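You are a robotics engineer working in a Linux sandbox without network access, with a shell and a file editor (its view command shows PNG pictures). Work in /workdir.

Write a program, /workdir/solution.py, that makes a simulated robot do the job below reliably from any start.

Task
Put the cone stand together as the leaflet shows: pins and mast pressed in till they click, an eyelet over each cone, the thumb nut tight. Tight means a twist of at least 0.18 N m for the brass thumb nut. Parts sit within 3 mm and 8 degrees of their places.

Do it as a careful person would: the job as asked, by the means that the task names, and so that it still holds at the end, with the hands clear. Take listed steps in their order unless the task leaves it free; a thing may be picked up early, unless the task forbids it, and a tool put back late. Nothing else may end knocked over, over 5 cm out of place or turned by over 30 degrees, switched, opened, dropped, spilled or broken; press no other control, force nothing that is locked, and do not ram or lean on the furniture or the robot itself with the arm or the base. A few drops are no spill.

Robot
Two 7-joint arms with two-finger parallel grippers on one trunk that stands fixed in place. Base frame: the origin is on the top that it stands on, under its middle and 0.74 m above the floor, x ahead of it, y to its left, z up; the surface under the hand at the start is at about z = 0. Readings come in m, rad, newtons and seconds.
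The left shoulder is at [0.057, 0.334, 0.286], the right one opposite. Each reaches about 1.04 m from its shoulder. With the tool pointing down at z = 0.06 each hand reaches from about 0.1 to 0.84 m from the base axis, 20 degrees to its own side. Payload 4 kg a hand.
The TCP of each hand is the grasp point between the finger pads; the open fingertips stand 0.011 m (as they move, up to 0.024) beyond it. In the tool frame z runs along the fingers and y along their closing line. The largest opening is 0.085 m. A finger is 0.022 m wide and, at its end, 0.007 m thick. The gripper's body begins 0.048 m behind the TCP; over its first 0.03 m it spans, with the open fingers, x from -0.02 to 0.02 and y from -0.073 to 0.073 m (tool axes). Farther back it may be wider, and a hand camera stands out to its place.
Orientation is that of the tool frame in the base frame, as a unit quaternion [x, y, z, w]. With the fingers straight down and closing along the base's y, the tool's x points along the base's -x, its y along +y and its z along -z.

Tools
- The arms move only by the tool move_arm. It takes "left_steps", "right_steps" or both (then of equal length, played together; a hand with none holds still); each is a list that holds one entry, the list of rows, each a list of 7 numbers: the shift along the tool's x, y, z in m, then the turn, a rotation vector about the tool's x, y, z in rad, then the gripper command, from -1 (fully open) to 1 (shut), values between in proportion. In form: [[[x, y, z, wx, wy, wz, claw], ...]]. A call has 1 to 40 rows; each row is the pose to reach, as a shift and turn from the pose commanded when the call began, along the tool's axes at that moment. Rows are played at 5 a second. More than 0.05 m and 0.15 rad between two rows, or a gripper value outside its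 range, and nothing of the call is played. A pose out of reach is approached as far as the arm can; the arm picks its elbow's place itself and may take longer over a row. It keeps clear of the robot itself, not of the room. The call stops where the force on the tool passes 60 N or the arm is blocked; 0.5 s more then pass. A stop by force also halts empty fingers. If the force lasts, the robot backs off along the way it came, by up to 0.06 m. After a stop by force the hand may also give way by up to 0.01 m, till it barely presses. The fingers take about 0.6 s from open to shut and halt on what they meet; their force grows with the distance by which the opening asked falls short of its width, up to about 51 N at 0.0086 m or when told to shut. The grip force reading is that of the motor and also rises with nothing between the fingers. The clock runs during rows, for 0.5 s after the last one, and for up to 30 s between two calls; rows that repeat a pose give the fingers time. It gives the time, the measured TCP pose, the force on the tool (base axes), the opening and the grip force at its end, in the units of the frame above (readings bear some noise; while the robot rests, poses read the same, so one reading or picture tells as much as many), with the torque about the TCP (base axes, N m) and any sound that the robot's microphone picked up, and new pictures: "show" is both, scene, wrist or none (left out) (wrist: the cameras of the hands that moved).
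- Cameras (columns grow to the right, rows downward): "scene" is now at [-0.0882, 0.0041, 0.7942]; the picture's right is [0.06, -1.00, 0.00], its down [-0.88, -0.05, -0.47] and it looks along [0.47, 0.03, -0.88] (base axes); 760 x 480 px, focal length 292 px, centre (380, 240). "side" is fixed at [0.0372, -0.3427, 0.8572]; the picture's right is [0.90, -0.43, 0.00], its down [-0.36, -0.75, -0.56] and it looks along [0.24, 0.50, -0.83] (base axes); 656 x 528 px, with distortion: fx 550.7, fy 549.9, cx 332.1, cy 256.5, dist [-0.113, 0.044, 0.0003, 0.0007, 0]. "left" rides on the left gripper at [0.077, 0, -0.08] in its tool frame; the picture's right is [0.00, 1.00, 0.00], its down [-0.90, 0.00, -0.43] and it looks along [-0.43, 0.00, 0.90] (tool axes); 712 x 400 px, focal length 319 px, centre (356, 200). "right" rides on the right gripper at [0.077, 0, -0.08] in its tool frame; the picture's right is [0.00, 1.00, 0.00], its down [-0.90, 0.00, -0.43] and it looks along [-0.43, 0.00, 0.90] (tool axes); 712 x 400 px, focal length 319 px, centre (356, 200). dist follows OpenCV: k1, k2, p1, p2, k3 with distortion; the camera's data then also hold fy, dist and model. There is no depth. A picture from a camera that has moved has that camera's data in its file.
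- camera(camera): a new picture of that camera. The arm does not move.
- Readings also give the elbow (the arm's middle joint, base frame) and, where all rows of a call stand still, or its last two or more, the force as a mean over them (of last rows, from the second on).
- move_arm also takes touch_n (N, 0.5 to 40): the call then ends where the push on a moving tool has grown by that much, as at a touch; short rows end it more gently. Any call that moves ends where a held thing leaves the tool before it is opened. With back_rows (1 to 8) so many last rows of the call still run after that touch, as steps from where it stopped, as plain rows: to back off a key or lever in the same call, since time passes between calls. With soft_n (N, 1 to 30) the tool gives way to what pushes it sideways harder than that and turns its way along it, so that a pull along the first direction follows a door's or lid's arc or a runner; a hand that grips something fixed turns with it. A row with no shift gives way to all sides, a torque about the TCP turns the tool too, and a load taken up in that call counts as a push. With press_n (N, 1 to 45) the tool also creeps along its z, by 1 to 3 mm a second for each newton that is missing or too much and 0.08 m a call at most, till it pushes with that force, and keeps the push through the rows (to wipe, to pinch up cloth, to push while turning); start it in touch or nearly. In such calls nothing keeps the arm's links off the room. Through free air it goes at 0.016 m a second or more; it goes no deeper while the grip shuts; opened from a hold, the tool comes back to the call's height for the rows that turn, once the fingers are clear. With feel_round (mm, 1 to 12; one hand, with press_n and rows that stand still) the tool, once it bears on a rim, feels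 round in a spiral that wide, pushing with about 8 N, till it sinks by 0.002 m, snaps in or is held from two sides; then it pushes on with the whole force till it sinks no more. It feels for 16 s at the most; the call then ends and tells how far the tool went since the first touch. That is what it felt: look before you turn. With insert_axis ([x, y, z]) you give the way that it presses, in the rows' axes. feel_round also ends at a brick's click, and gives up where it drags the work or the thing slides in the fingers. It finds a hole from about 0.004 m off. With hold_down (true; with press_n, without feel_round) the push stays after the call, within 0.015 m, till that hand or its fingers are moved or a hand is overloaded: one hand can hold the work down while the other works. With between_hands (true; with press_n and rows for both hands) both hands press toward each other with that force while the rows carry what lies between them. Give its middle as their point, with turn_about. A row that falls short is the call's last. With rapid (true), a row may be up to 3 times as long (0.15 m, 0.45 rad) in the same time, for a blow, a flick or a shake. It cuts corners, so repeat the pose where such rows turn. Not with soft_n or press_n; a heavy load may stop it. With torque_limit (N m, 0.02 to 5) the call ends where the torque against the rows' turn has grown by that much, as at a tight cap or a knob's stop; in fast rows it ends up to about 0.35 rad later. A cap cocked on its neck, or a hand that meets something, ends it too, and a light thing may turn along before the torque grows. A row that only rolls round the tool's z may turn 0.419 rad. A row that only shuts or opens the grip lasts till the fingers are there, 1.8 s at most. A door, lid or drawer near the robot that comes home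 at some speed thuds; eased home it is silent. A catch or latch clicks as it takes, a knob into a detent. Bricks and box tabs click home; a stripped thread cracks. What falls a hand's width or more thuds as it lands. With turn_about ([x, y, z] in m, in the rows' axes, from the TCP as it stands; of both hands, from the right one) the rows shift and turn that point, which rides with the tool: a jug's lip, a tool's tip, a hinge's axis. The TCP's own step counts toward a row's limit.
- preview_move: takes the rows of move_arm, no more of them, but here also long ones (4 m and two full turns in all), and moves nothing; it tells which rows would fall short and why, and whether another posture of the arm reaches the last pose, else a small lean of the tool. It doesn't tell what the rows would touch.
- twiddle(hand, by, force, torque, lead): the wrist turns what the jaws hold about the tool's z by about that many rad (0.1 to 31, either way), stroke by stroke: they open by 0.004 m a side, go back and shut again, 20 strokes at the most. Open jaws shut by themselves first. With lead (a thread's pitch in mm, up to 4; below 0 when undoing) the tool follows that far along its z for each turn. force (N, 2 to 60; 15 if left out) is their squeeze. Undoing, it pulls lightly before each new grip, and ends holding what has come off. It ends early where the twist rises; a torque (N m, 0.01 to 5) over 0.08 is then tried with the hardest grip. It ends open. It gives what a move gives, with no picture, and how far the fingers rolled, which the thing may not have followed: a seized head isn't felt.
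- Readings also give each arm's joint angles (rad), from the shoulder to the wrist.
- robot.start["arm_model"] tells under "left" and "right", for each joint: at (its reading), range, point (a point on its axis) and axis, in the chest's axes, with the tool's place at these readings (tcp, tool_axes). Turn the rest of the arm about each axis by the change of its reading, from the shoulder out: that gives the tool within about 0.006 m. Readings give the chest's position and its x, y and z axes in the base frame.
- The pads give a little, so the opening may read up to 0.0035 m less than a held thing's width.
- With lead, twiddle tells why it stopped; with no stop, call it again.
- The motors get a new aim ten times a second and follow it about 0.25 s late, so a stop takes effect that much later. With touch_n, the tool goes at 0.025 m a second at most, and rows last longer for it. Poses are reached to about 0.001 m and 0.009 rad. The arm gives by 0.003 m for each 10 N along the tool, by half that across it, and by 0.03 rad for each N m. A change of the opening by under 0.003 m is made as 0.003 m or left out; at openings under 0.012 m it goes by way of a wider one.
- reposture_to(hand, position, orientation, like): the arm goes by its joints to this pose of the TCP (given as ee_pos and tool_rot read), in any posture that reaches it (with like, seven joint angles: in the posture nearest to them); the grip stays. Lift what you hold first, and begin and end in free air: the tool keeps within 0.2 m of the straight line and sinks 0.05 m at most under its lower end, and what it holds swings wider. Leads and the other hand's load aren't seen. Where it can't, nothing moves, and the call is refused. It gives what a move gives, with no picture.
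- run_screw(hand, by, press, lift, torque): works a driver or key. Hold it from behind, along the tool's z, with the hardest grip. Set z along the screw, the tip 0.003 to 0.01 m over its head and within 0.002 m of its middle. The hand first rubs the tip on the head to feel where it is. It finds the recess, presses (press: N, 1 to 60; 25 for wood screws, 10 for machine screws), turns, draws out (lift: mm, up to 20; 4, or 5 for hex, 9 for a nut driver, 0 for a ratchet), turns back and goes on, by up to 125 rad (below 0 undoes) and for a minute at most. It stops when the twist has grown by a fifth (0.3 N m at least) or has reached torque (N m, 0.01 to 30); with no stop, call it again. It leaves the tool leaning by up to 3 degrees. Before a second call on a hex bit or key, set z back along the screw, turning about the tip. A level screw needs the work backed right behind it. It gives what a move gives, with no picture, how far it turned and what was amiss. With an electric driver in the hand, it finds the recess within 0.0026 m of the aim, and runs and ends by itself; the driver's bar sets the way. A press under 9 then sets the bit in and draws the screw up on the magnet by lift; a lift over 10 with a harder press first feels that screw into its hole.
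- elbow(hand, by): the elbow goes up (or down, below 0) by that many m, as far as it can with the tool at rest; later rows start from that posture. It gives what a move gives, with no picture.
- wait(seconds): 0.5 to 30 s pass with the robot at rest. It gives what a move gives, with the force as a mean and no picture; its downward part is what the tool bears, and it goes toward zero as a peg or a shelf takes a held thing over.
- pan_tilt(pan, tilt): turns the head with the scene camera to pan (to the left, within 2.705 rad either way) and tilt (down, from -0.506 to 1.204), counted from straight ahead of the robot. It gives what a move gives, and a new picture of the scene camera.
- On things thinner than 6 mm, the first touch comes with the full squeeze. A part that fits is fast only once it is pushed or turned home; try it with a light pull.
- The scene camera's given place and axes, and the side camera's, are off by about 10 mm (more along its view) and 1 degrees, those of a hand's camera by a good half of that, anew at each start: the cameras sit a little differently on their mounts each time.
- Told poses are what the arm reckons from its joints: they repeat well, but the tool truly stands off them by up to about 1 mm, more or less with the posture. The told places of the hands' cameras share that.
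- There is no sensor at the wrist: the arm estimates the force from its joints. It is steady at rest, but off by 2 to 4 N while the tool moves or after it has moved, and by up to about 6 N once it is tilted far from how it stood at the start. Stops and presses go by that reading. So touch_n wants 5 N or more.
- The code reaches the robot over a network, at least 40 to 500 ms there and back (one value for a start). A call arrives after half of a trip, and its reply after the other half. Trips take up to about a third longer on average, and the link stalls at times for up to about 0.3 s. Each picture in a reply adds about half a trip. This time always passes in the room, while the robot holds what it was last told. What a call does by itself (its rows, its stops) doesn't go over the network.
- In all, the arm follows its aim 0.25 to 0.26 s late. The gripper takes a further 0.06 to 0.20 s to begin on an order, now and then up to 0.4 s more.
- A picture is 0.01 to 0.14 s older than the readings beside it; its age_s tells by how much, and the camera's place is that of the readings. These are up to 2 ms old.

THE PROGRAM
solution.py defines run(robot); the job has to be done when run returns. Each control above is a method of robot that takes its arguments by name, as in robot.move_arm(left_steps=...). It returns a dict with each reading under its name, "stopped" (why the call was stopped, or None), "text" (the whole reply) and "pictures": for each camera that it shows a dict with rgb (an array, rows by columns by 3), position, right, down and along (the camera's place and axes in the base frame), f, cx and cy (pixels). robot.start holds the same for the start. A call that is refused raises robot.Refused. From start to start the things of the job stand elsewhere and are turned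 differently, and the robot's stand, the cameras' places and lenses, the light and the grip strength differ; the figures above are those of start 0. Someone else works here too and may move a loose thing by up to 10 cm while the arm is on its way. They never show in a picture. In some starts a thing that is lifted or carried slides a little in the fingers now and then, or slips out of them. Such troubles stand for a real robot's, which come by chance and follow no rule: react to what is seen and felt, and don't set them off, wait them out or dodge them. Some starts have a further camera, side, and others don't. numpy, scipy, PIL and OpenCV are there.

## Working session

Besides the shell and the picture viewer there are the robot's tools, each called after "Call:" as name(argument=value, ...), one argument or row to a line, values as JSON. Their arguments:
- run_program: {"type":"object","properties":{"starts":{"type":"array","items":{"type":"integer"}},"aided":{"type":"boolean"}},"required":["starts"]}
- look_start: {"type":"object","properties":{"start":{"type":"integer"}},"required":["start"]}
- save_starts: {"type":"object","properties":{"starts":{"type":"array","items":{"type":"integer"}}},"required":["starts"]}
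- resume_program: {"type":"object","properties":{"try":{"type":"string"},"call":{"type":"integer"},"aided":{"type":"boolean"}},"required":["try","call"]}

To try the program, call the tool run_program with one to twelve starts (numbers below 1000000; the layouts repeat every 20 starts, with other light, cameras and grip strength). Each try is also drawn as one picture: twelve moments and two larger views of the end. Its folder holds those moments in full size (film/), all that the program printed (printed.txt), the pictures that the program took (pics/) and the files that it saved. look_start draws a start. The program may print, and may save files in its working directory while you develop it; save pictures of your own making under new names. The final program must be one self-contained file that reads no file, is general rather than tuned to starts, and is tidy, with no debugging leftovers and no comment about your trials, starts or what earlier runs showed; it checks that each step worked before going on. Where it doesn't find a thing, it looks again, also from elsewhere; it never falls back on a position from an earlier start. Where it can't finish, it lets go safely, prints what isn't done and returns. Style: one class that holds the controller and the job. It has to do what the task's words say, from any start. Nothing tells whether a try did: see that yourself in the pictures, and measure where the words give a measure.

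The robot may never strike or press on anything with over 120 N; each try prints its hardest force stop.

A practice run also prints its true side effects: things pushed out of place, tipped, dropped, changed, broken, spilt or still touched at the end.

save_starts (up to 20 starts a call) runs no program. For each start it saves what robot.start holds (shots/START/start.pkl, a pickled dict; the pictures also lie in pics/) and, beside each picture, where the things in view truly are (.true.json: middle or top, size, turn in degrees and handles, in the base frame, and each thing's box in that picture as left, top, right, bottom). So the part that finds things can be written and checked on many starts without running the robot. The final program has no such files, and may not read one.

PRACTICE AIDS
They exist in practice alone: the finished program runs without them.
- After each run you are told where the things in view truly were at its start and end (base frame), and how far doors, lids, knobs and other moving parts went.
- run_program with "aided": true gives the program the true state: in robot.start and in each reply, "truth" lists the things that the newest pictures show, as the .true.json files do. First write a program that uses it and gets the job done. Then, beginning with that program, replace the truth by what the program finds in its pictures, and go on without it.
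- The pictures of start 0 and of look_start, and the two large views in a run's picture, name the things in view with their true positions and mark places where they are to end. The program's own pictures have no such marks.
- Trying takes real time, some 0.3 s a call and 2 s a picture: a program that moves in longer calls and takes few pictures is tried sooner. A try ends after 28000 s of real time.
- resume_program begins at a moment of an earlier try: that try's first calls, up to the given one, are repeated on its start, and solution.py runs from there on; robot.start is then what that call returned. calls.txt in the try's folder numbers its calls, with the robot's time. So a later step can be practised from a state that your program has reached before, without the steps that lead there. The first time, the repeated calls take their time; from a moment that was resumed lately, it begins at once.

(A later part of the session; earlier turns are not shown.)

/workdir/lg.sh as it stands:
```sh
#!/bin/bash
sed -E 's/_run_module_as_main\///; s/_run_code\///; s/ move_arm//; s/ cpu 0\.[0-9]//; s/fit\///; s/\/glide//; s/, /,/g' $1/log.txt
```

```bash
cd /workdir && ./lg.sh runs/013_start7 | awk '$1+0>=172 && $1+0<=186 || /^##|^!!/ && p {print; p=1} $1+0>186{p=0}' | cut -c1-190; for r in 19 5 13 11; do echo == $r; grep -E "^(!!|## (locate|turning|choose|screw))" runs/013_start$r/log.txt | cut -c1-150; done; grep -h "measure_seated" runs/013_*/log.txt | awk '{n=$3; if($4!="sup"){n=$4; s=$6; d=$8} else {s=$5; d=$7}; a[n]=a[n]" "s"/"d} END{for(k in a) print k, a[k]}'
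```

```text
172 t 419 line_up/reach l  [0.2451,0.1104,0.133] w 0.0343 F [0.9,-0.6,0.9]  
173 t 423 set_in/lower l {'touch_n': 10} [0.2444,0.1103,0.0709] w 0.0343 F [-0.3,-0.5,-0.4]  
174 t 425 set_in/sink/press l {'press_n': 7} [0.2448,0.1101,0.0693] w 0.0343 F [-1.4,0.6,8.9]  
175 t 427 set_in/sink/press l {'press_n': 7} [0.2448,0.11,0.0693] w 0.0343 F [-1.2,0.2,6.1]  
176 t 429 let_go/set_fingers l  [0.2448,0.1101,0.0693] w 0.0624 F [-0.4,-0.8,0.5]  
177 t 431 let_go/rise l  [0.2444,0.1103,0.133] w 0.0624 F [0.2,-1.0,-0.4]  
178 shot 41 left seen_in_place/look
## measure_seated red cone sup 0.88 dz -0.6 at [245,109,58] lean 0/0 err [0.1,-0.6,-0.6]
## fitting_grasp ('gold cone',) left cost 1.7 tool lean 0 cam 0.0 slant 0 tcp [0.0,0.0,44.0]
!! Gold cone: the right hand has no free way.
179 t 434 cpu 1.1 recover/rise l  [0.245,0.1104,0.1734] w 0.0624 F [-0.5,-2.5,0.3]  
180 t 438 recover wait l  [0.245,0.1104,0.1732] w 0.0624 F [-0.5,-2.5,0.4]  
## fitting_grasp ('gold cone',) left cost 1.7 tool lean 0 cam 0.0 slant 0 tcp [0.0,0.0,44.0]
181 t 445 cpu 1.1 take/pick/make_room/travel/take_posture reposture_to r  [0.2881,-0.1981,0.5279] w 0.0852 F [0.4,-0.1,-0.8] dq 0.08 q [0.1,-0.1,-0.3,1.2,-0.1,2.0,-0.0] 
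182 t 451 take/pick/make_room/travel/take_posture reposture_to r  [0.3595,-0.2104,0.3698] w 0.0852 F [0.9,1.5,-0.4] dq 0.24 q [0.1,0.0,-0.2,1.6,0.0,1.5,1.7] 
183 t 452 take/pick/make_room/travel/reach r  [0.36,-0.2104,0.3399] w 0.0852 F [0.7,-0.2,-0.1]  
184 t 455 take/pick/close_in/travel/take_posture reposture_to l  [0.1402,-0.165,0.1637] w 0.0624 F [0.4,-1.0,0.0] dq 0.03 q [1.4,0.6,-0.0,1.5,0.0,1.0,-0.2] 
185 shot 42 left take/pick/close_in/look
186 t 457 take/pick/close_in/reach l  [0.1416,-0.1636,0.1009] w 0.0624 F [0.0,-1.6,0.5]  
== 19
## turning_grasp ('second pin',) right cost 5.9 tool lean 17 cam -0.3 slant 17 tcp [-5.0, 0.0, 53.0]
## choose_set_down ('right', 'second pin') right cost 2.4 tool lean 17 cam 0.3 rest 34
## locate_fallen second pin views 3 score 0.88 at [219, -145, 32] lean 34/35 err [-0.0, 0.2, 0.7]
!! Second pin: the second pin slipped out of the fingers.
## locate_fallen second pin views 1 score 0.86 at [292, -43, 13] lean 106/105 err [-0.0, 0.4, -0.4]
## locate_fallen second pin views 3 score 0.73 at [292, -43, 13] lean 106/105 err [0.0, 0.3, -0.4]
## turning_grasp ('second pin',) right cost 16.7 tool lean 54 cam 0.8 slant 51 tcp [-19.0, 0.0, 47.0]
## choose_set_down ('right', 'second pin') right cost 2.1 tool lean 17 cam -0.3 rest 34
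## choose_set_down ('right', 'second pin') right cost 1.9 tool lean 17 cam -0.3 rest 34
## locate_fallen second pin views 3 score 0.83 at [220, -143, 32] lean 34/34 err [-0.4, 0.1, 0.7]
## screw_down twist 0.34
!! The cone stand is put together.
== 5
## turning_grasp ('second pin',) right cost 6.2 tool lean 17 cam -0.3 slant 17 tcp [-5.0, 0.0, 53.0]
## choose_set_down ('right', 'second pin') right cost 1.8 tool lean 17 cam 0.3 rest 34
## locate_fallen second pin views 3 score 0.87 at [207, -111, 32] lean 34/35 err [-0.6, -0.9, 0.7]
!! Mast: the mast doesn't go in.
!! Mast: the mast doesn't go in.
## choose_set_down ('right', 'mast') right cost 1.5 tool lean 1 cam 0.0 rest 0
## choose_set_down ('right', 'mast') right cost 1.3 tool lean 3 cam 0.1 rest 0
## locate_fallen mast views 3 score 0.61 at [332, -27, 93] lean 0/0 err [-1.0, -0.8, 0.1]
!! Thumb nut: the thumb nut slipped out of the fingers.
## locate_fallen thumb nut views 1 score 0.78 at [441, -362, 9] lean 180/180 err [-0.6, 0.4, -0.3]
## locate_fallen thumb nut views 3 score 0.64 at [441, -362, 9] lean 180/180 err [-0.7, 0.0, -0.3]
## turning_grasp ('thumb nut',) right cost 28.7 tool lean 54 cam 0.8 slant 126 tcp [-13.0, 0.0, -6.0]
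## choose_set_down ('right', 'thumb nut') right cost 4.0 tool lean 35 cam -0.6 rest 90
## choose_set_down ('right', 'thumb nut') right cost 3.6 tool lean 35 cam -0.6 rest 105
## choose_set_down ('right', 'thumb nut') right cost 3.7 tool lean 36 cam -0.6 rest 105
## locate_fallen thumb nut views 3 score 0.83 at [168, -596, 13] lean 90/90 err [0.2, 1.2, -0.4]
## turning_grasp ('thumb nut',) right cost 10.4 tool lean 54 cam 0.8 slant 36 tcp [-14.0, 0.0, 25.0]
## choose_set_down ('right', 'thumb nut') right cost 4.0 tool lean 35 cam -0.6 rest 0
## choose_set_down ('right', 'thumb nut') right cost 3.6 tool lean 21 cam -0.4 rest 15
## locate_fallen thumb nut views 3 score 0.94 at [159, -597, 9] lean 0/0 err [-0.1, 1.3, -0.3]
## screw_down twist 0.33
!! The cone stand is put together.
== 13
## turning_grasp ('second pin',) right cost 6.0 tool lean 17 cam -0.3 slant 17 tcp [-5.0, 0.0, 53.0]
## choose_set_down ('right', 'second pin') right cost 2.7 tool lean 17 cam 0.3 rest 34
## locate_fallen second pin views 3 score 0.83 at [158, 103, 32] lean 34/34 err [-0.3, 0.6, 0.6]
!! Gold cone: the gold cone slipped out of the fingers.
## locate_fallen gold cone views 1 score 0.75 at [474, -135, 17] lean 97/97 err [0.5, -0.4, 0.5]
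## locate_fallen gold cone views 3 score 0.71 at [474, -135, 17] lean 97/97 err [-0.1, -0.0, 0.5]
## turning_grasp ('gold cone',) right cost 11.9 tool lean 54 cam 0.8 slant 43 tcp [-15.0, 0.0, 44.0]
## choose_set_down ('right', 'gold cone') right cost 2.0 tool lean 43 cam -0.7 rest 0
!! Gold cone: the gold cone slipped out of the fingers.
## locate_fallen gold cone views 1 score 0.86 at [335, -193, 17] lean 97/97 err [1.0, -0.3, 0.5]
## locate_fallen gold cone views 3 score 0.74 at [335, -193, 17] lean 97/97 err [0.6, 0.3, 0.5]
## turning_grasp ('gold cone',) right cost 11.8 tool lean 54 cam 0.8 slant 43 tcp [-15.0, 0.0, 44.0]
## choose_set_down ('right', 'gold cone') right cost 2.1 tool lean 42 cam -0.7 rest 0
## locate_fallen gold cone views 3 score 0.84 at [400, -288, 33] lean 0/0 err [0.8, -0.1, 0.1]
## screw_down twist 0.30
!! The cone stand is put together.
== 11
## turning_grasp ('second pin',) left cost 6.2 tool lean 17 cam -0.3 slant 17 tcp [-5.0, 0.0, 53.0]
## choose_set_down ('left', 'second pin') left cost 1.8 tool lean 17 cam 0.3 rest 34
## choose_set_down ('left', 'second pin') left cost 1.9 tool lean 17 cam 0.3 rest 34
## locate_fallen second pin views 3 score 0.85 at [319, 411, 32] lean 34/35 err [-1.4, -0.5, 0.7]
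## turning_grasp ('guide bar',) left cost 10.9 tool lean 0 cam 0.0 slant 0 tcp [-55.0, 0.0, 26.0]
## choose_set_down ('left', 'guide bar') left cost 4.4 tool lean 0 cam -0.0 rest 0
## locate_fallen guide bar views 3 score 0.90 at [364, 454, 5] lean 0/0 err [-1.1, -0.7, -0.5]
## screw_down twist 0.40
!! The cone stand is put together.
nut  0.84/0.9 0.97/-0.8 0.97/-0.6 0.79/1.0 0.92/-0.4 0.93/-1.2 0.98/-0.2
pin  0.80/0.6 0.91/0.1 0.92/0.3 0.91/0.3 0.91/-0.8 0.83/0.3 0.82/-1.0 0.92/-0.2 0.83/0.5 0.89/-0.3 0.92/-0.6 0.83/-0.8 0.80/0.1 0.87/-0.4 0.89/-0.7 0.00/12.0 0.00/0.9 0.00/-0.3 0.93/-0.7
mast  0.62/-3.9 0.72/-3.5 0.73/2.2 0.75/-3.5 0.79/-3.2 0.78/-1.2 0.76/-2.8
cone  0.90/0.0 0.87/0.4 0.90/0.2 0.87/0.3 0.90/-0.3 0.85/0.2 0.87/0.1 0.82/0.1 0.85/-0.1 0.83/0.3 0.89/-0.2 0.84/0.3 0.89/-0.0 0.88/-0.1 0.88/-0.6 0.87/-0.1
bar  0.80/0.5 0.82/0.7 0.83/-0.1 0.81/-0.1 0.88/-0.1 0.88/0.1 0.87/0.3
```

```bash
cd /workdir && cat mk.sh && wc -l dev/*.py && cat dev/a_geom.py dev/b_parts.py
```

```text
#!/bin/bash
# usage: mk.sh stub|dev|final
cd /workdir/dev
case $1 in
stub) cat a_geom.py b_parts.py c_arm.py e_motion.py f_look.py g_job.py stub.py tail_dev.py > ../solution.py;;
dev) cat a_geom.py b_parts.py c_arm.py d_sight.py e_motion.py f_see.py f_look.py g_job.py tail_dev.py > ../solution.py;;
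final) cat head.py a_geom.py b_parts.py c_arm.py d_sight.py e_motion.py f_see.py f_look.py g_job.py tail.py > ../solution.py;;
esac
python3 -m py_compile ../solution.py && wc -l ../solution.py
   194 dev/a_geom.py
   113 dev/b_edge.py
   105 dev/b_parts.py
   175 dev/c_arm.py
   222 dev/d_sight.py
   266 dev/e_motion.py
   137 dev/f_look.py
   180 dev/f_see.py
   369 dev/g_job.py
    71 dev/meas.py
    60 dev/stub.py
   104 dev/tail_dev.py
    13 dev/u.py
    48 dev/x0.py
   113 dev/x_assembly.py
    62 dev/x_drop.py
  2232 total
from contextlib import suppress
from itertools import chain, product
from types import SimpleNamespace as Rec

import cv2
import numpy as np
from scipy.optimize import least_squares
from scipy.spatial.transform import Rotation

MM = 0.001
UP = np.array([0.0, 0.0, 1.0])


def changed(record, **fields):
    return Rec(**{**vars(record), **fields})


def cheapest(plans):
    return min(plans, key=lambda plan: plan.cost, default=Rec(cost=np.inf))


# ---------------------------------------------------------------- poses (4 x 4 matrices)

def frame(place=(0, 0, 0), turn=(0, 0, 0)):
    """Pose from a position and a rotation vector."""
    pose = np.eye(4)
    pose[:3, :3] = cv2.Rodrigues(np.array(turn, float))[0]
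    pose[:3, 3] = place
    return pose


def upright(place, yaw=0.0):
    return frame(place, (0, 0, yaw))


def inverse(pose):
    out = np.eye(4)
    out[:3, :3] = pose[:3, :3].T
    out[:3, 3] = -pose[:3, 3] @ pose[:3, :3]
    return out


def carry(pose, points):
    return np.asarray(points) @ pose[:3, :3].T + pose[:3, 3]


def shifted(pose, by):
    """The pose moved along the base's axes."""
    out = pose.copy()
    out[:3, 3] += by
    return out


def turn_of(matrix):
    return Rotation.from_matrix(matrix[:3, :3]).as_rotvec()


def heading(pose):
    return np.arctan2(pose[1, 0] - pose[0, 1], pose[0, 0] + pose[1, 1])


def lean(pose):
    return np.arccos(np.clip(pose[2, 2], -1, 1))


def levelled(pose):
    """The pose turned about its z till its y is level."""
    return pose @ upright((0, 0, 0), np.arctan2(-pose[2, 1], -pose[2, 0]))


def distance(first, second, level=False):
    """How far apart two poses are; a turn counts as at a lever of 0.08 m."""
    change = (second[:3, 3] - first[:3, 3])[:2 if level else 3]
    return np.hypot(norm(change), 0.08 * norm(turn_of(inverse(first) @ second)))


def wrap(angle, period=2 * np.pi):
    return (angle + period / 2) % period - period / 2


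def unit(vector):
    return vector / np.maximum(np.linalg.norm(vector, axis=-1, keepdims=True), 1e-12)


def norm(vector):
    return np.linalg.norm(vector, axis=-1)


# ---------------------------------------------------------------- shapes (drawn in mm)

def ring(radius, x=0.0, sides=32):
    angle = np.arange(sides) * 2 * np.pi / sides
    return np.c_[x + radius * np.cos(angle), radius * np.sin(angle)]


def oblong(length, width, x=0.0, y=0.0, corner=0.0):
    signs = np.array([(1, 1), (-1, 1), (-1, -1), (1, -1)])
    points = signs * [length / 2 - corner, width / 2 - corner] + [x, y]
    if not corner:
        return points
    angle = (np.arange(4)[:, None] + np.linspace(0, 1, 7)) * np.pi / 2
    return (points[:, None] + corner * np.stack([np.cos(angle), np.sin(angle)], -1)).reshape(-1, 2)


def piece(foot, z0, z1, top=None, trust=(0, 0, 0), step=2.5):
    """A convex solid between two outlines. trust weighs its lower, side and upper edges.

    An edge sample is: point, direction, the normals of its two faces, weight, is a crease.
    """
    low = np.c_[foot, np.full(len(foot), z0)] * MM
    high = np.c_[foot if top is None else top, np.full(len(foot), z1)] * MM
    walls = unit(np.cross(np.roll(low, -1, 0) - low, high - low))
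    normals = np.vstack([walls, UP, -UP])
    planes = np.c_[normals, (normals * np.vstack([low, high[0], low[0]])).sum(1)]
    samples = []
    for i, wall in enumerate(walls):
        j = (i + 1) % len(walls)
        for a, b, other, weight, crease in ((low[i], low[j], -UP, trust[0], True),
                                            (low[i], high[i], walls[i - 1], trust[1], len(walls) == 4),
                                            (high[i], high[j], UP, trust[2], True)):
            count = max(1, round(norm(b - a) / (step * MM))) if weight else 0
            for t in (np.arange(count) + 0.5) / max(count, 1):
                samples.append(np.r_[a + t * (b - a), unit(b - a), wall, other, weight, crease])
    return Rec(planes=planes, corners=np.vstack([low, high]), edges=np.reshape(samples, (-1, 14)))


def mouth(outline, z):
    """The rim of a hole, which opens downward if it is at the foot: edges without a solid."""
    edges = piece(outline, z - 1, z, trust=(0, 0, 1), step=1.5).edges
    edges[:, 6:9] = edges[:, 9:12] = UP if z else -UP
    return Rec(planes=None, corners=None, edges=edges)


def border(length, width, x=0.0):
    """Points round an oblong, more of them on its longer sides."""
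    corners = oblong(length, width, x)
    return np.vstack([np.linspace(a, b, max(1, round(16 * norm(b - a) / (2 * length + 2 * width))), endpoint=False)
                      for a, b in zip(corners, np.roll(corners, -1, 0))])


def mark(colour, outline, *heights, shown=True):
    """Points at which a picture shows that colour or, round about a thing, does not."""
    return Rec(colour=colour, shown=shown, points=np.vstack([np.c_[outline, np.full(len(outline), z)] for z in heights]) * MM)


def abreast(*offsets):
    return np.array([(0, side * offset) for offset in offsets for side in ((1, -1) if offset else (1,))])


def shape(*pieces, marks=(), lying=()):
    """A body. Its marks hold while it stands; `lying` are those for when it lies with its y level."""
    solids = [p for p in pieces if p.planes is not None]
    corners = np.vstack([p.corners for p in solids])
    middle = (corners.min(0) + corners.max(0)) / 2
    edges = np.vstack([p.edges for p in pieces])
    return Rec(edges=edges, main_edges=edges, solids=solids, corners=corners,
               middle=middle, radius=norm(corners - middle).max(), marks=list(marks), lying=list(lying))


def moved(body, pose):
    turn, edges = pose[:3, :3].T, body.edges
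    edges = np.c_[carry(pose, edges[:, :3]), (edges[:, 3:12].reshape(-1, 3) @ turn).reshape(-1, 9), edges[:, 12:]]
    solids = [Rec(planes=np.c_[solid.planes[:, :3] @ turn, solid.planes[:, 3] + solid.planes[:, :3] @ turn @ pose[:3, 3]],
                  corners=carry(pose, solid.corners), edges=edges[:0]) for solid in body.solids]
    return shape(Rec(planes=None, edges=edges), *solids,
                 marks=[Rec(colour=m.colour, shown=m.shown, points=carry(pose, m.points)) for m in body.marks])


def joined(carrier, riders):
    """One body of a carrier and the bodies that ride on it; its main edges stay the carrier's."""
    bodies = [carrier, *riders]
    return changed(carrier, edges=np.vstack([body.edges for body in bodies]),
                   solids=[solid for body in bodies for solid in body.solids])


def resting(body, degrees):
    """The body's pose on the table, tipped so far about its y, with its middle over the origin."""
    pose = frame(turn=(0, np.radians(degrees), 0))
    return shifted(pose, -np.r_[carry(pose, body.middle)[:2], carry(pose, body.corners)[:, 2].min()])


def hidden(points, eye, body, margin=-0.3 * MM):
    """Which points the body hides from the eye; all in the body's frame."""
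    out = np.zeros(len(points), bool)
    for solid in body.solids:
        normals, offsets = solid.planes[:, :3], solid.planes[:, 3] + margin
        gap = offsets - normals @ eye
        slope = (points - eye) @ normals.T
        slope[np.abs(slope) < 1e-12] = 1e-12
        cross = gap / slope
        enter = np.where(slope < 0, cross, 0).max(1)
        leave = np.where(slope > 0, cross, 1).min(1)
        out |= enter < leave
    return out


# ---------------------------------------------------------------- the parts, each with its foot at z = 0

def cone(colour):
    return shape(piece(ring(21.1), 0, 0.4, trust=(0, 0, 1)), piece(ring(20.5), 0.4, 9.6, ring(18)),
                 piece(ring(18.9), 9.6, 57.8, ring(14.55), trust=(1, 1, 0.5)), piece(ring(14.55), 57.8, 61, ring(10.8)),
                 piece(ring(10.8), 61, 66, ring(9.6), trust=(1, 0, 1)), mouth(ring(4.55), 66), mouth(ring(4.55), 0),
                 marks=[mark(colour, ring(12.5, sides=8), 18, 36), mark("pale", ring(7, sides=6), 65),
                        mark(colour, ring(36, sides=12), 0, shown=False)],
                 lying=[mark(colour, abreast(0, 11), 22, 31, 40, 49), mark("pale", abreast(0, 15), 1),
                        mark(colour, abreast(28), 10, 30, 50, 70, shown=False)])


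BASE = shape(piece(oblong(170, 110, corner=20), 0, 10, trust=(0.3, 0, 1), step=4),
             piece(oblong(24, 24), 10, 35, trust=(0.2, 0.2, 0.5)), mouth(oblong(12.4, 12.4), 35),
             *[piece(ring(11, x), 10, 22, trust=(0.2, 0.2, 0.2)) for x in (-55, 55)],
             *[mouth(ring(4.1, x, 20), 22) for x in (-55, 55)],
             marks=[mark("white", border(146, 92), 8), mark("white", border(192, 132), 5, shown=False)])
BLOCK = shape(piece(oblong(160, 60), 0, 32, trust=(0.5, 0.5, 1), step=3),
              marks=[mark("wood", border(148, 48), 6, 29), mark("wood", border(204, 104), 16, shown=False)])
PIN = shape(piece(ring(4, sides=16), 0, 11, trust=(1, 1, 0), step=1.5), piece(ring(19, sides=48), 11, 14, trust=(1, 0, 0.5)),
            piece(ring(3.95, sides=16), 14, 68, trust=(0, 1, 0)),
            piece(ring(3.95, sides=16), 68, 71, ring(1.7, sides=16), trust=(0, 0.5, 0.5)),
            marks=[mark("dark", ring(13, sides=8), 12), mark("dark", ring(0, sides=1), 25, 38, 51, 64),
                   mark("dark", ring(26, sides=12), 12, shown=False)],
            lying=[mark("dark", abreast(0), 4, 13, 22, 31, 40, 49, 58, 66), mark("dark", abreast(9, 15), 12.5),
                   mark("dark", abreast(12), 30, 42, 54, 66, shown=False)])
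MAST = shape(piece(oblong(11.9, 11.9), 0, 170.6, trust=(4, 0.4, 4)),
             piece(oblong(7.2, 7.2), 170.6, 178.8, trust=(0, 1, 2), step=1.5),
             piece(ring(3.1, sides=16), 178.8, 185.2, trust=(0, 1, 0), step=1.5),
             piece(ring(3.1, sides=16), 185.2, 186.2, ring(2, sides=16), trust=(0, 0, 1)),
             marks=[mark("steel", ring(3, sides=4), 171, 179, 186)],
             lying=[mark("steel", abreast(0), *range(5, 170, 16)), mark("steel", abreast(16), *range(5, 170, 32), shown=False),
                    mark("steel", abreast(0, 16), -10, 194, shown=False)])
BAR = shape(piece(oblong(102, 12), 1, 7.8, trust=(0.5, 0, 1)), piece(oblong(19.8, 19.8), 0, 9, trust=(0.5, 0.5, 1)),
            mouth(oblong(8.4, 8.4), 9), *[piece(ring(8.1, x), 0, 9, trust=(0.2, 0.2, 1)) for x in (-55, 55)],
            *[mouth(ring(2.8, x, 16), 8.3) for x in (-55, 55)],
            marks=[mark("dark", border(80, 3), 5), mark("pale", np.vstack([ring(5, x, 4) for x in (-55, 55)]), 8),
                   mark("dark", border(140, 34), 4, shown=False)])
NUT = shape(piece(ring(6.5), 0, 7.4, trust=(1, 0.5, 0)), piece(ring(12.6), 7.4, 16, trust=(0.3, 0.5, 0)),
            piece(ring(12.6), 16, 17.3, ring(11.65), trust=(0, 0, 1)), *[mouth(ring(3.15, sides=16), z) for z in (0, 17.3)],
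            marks=[mark("brass", ring(8, sides=8), 14), mark("brass", ring(20, sides=12), 10, shown=False)],
            lying=[mark("brass", abreast(0, 4), 3, 9, 14), mark("brass", abreast(9), 12),
                   mark("brass", abreast(20), 0, 12, 24, shown=False)])
LEAFLET = shape(piece(oblong(420, 193), 0, 265, oblong(420, 1, y=56.5), trust=(0.5, 1, 1), step=10),
                marks=[mark("paper", np.linspace((-195, -88), (195, -88), 10), 14),
                       mark("paper", [(-198, 0), (198, 0), (-198, -20), (198, -20)], 130),
                       mark("table", np.linspace((-200, -112), (200, -112), 10), 0),
                       mark("table", [(x, y) for x in (-232, 232) for y in (-90, -60)], 0)])
# In the leaflet's frame: the wall behind it, the leaflet with some room round it, and where other leaflets stand.
WALL = shape(piece(oblong(4000, 200, y=185), 0, 1500),
             *[piece(oblong(length, 200, x), 0, 272, oblong(length, 50, x, 75)) for length, x in ((430, 0), (800, -880))])
SIDE_WALL = shape(piece(oblong(400, 4000, x=200), 0, 1500))
HEAD_POST = shape(piece(ring(46, sides=12), 0, 90), piece(oblong(190, 52, x=-37), 88, 125),
                  piece(oblong(34, 28, x=-3), 125, 600, oblong(34, 28, x=-113)),
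                  piece(oblong(34, 28, x=-113), 600, 760, oblong(34, 28, x=-150)), piece(oblong(140, 180, x=-120), 740, 880))


def loose(body, sides, tips, entry, inside, seat, most_tilt, holds, leans, set_downs, along=0, clicks=False):
    """A part to fit, in mm and degrees.

    sides: how many turns about its axis look alike. tips: the fingertips' height on it in the grip for
    fitting, which may be tilted by most_tilt. entry, inside, seat: the height of its foot where it meets
    its counterpart, where it stays by itself and where it ends. holds: where else it can be pinched
    (x, z, width), the best first.
    leans: how it may be tipped after a fall. set_downs: how it may be tipped when it is put on the
    table, the best first. along: its place on the base's long axis.
    """
    width = holds[0][2]
    return Rec(body=body, sides=sides, tips=tips * MM, width=width * MM, opening=(1.3 * width + 18) * MM,
               entry=entry * MM, inside=inside * MM, top=body.corners[:, 2].max(),
               seat=upright((along * MM, 0, seat * MM)), most_tilt=np.radians(most_tilt),
               holds=np.array(holds) * MM, leans=leans, set_downs=set_downs, clicks=clicks)


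def pin_step(along):
    return loose(PIN, ROUND, tips=16, entry=23, inside=19.5, seat=12, most_tilt=16, holds=[(0, 36, 8), (0, 48, 8), (0, 60, 8)],
                 leans=(0, 34, 90, 105.5, 120), set_downs=(34, 105.5), along=along, clicks=True)


def cone_step(colour, along):
    return loose(cone(colour), ROUND, tips=20, entry=83, inside=29, seat=26, most_tilt=32, holds=[(0, 34, 34), (0, 46, 32), (0, 23, 36)],
                 leans=(0, 85, 97, 110, 180), set_downs=(0, 15, 97), along=along)


ROUND = 24
STEPS = {
    "first pin": pin_step(-55),
    "second pin": pin_step(55),
    "red cone": cone_step("red", -55),
    "gold cone": cone_step("gold", 55),
    "mast": loose(MAST, 4, tips=126, entry=35, inside=31.5, seat=11, most_tilt=6, holds=[(0, 135, 12), (0, 105, 12), (0, 75, 12)],
                  leans=(0, 70, 82, 90, 98, 110), set_downs=(0, 90), clicks=True),
    "guide bar": loose(BAR, 2, tips=1.5, entry=197, inside=184, seat=181.5, most_tilt=32,
                       holds=[(0, 5, 20), (30, 5, 12), (-30, 5, 12), (55, 5, 16), (-55, 5, 16)], leans=(0,), set_downs=(0,)),
    "thumb nut": loose(NUT, ROUND, tips=6, entry=197, inside=198, seat=190.5, most_tilt=4, holds=[(0, 12, 25), (0, 9.5, 25)],
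                       leans=(0, 53, 90, 180), set_downs=(0, 15, 53, 90, 105, 180)),
}
PARTS = {"base": Rec(body=BASE, sides=2), "block": Rec(body=BLOCK, sides=1), "leaflet": Rec(body=LEAFLET, sides=1), **STEPS}
IN_BLOCK = {"first pin": upright((-55 * MM, 0, 21 * MM)), "second pin": upright((0, 0, 21 * MM)),
            "mast": upright((55 * MM, 0, 8 * MM))}
SOUGHT = ("base", "leaflet", "block", "red cone", "gold cone", "guide bar", "thumb nut")
# The heights in mm at which a fallen part may come to rest on a carrier, or in its holes.
FLOORS = {"base": (10, 22, 35), "block": (32, 21, 8)}
```

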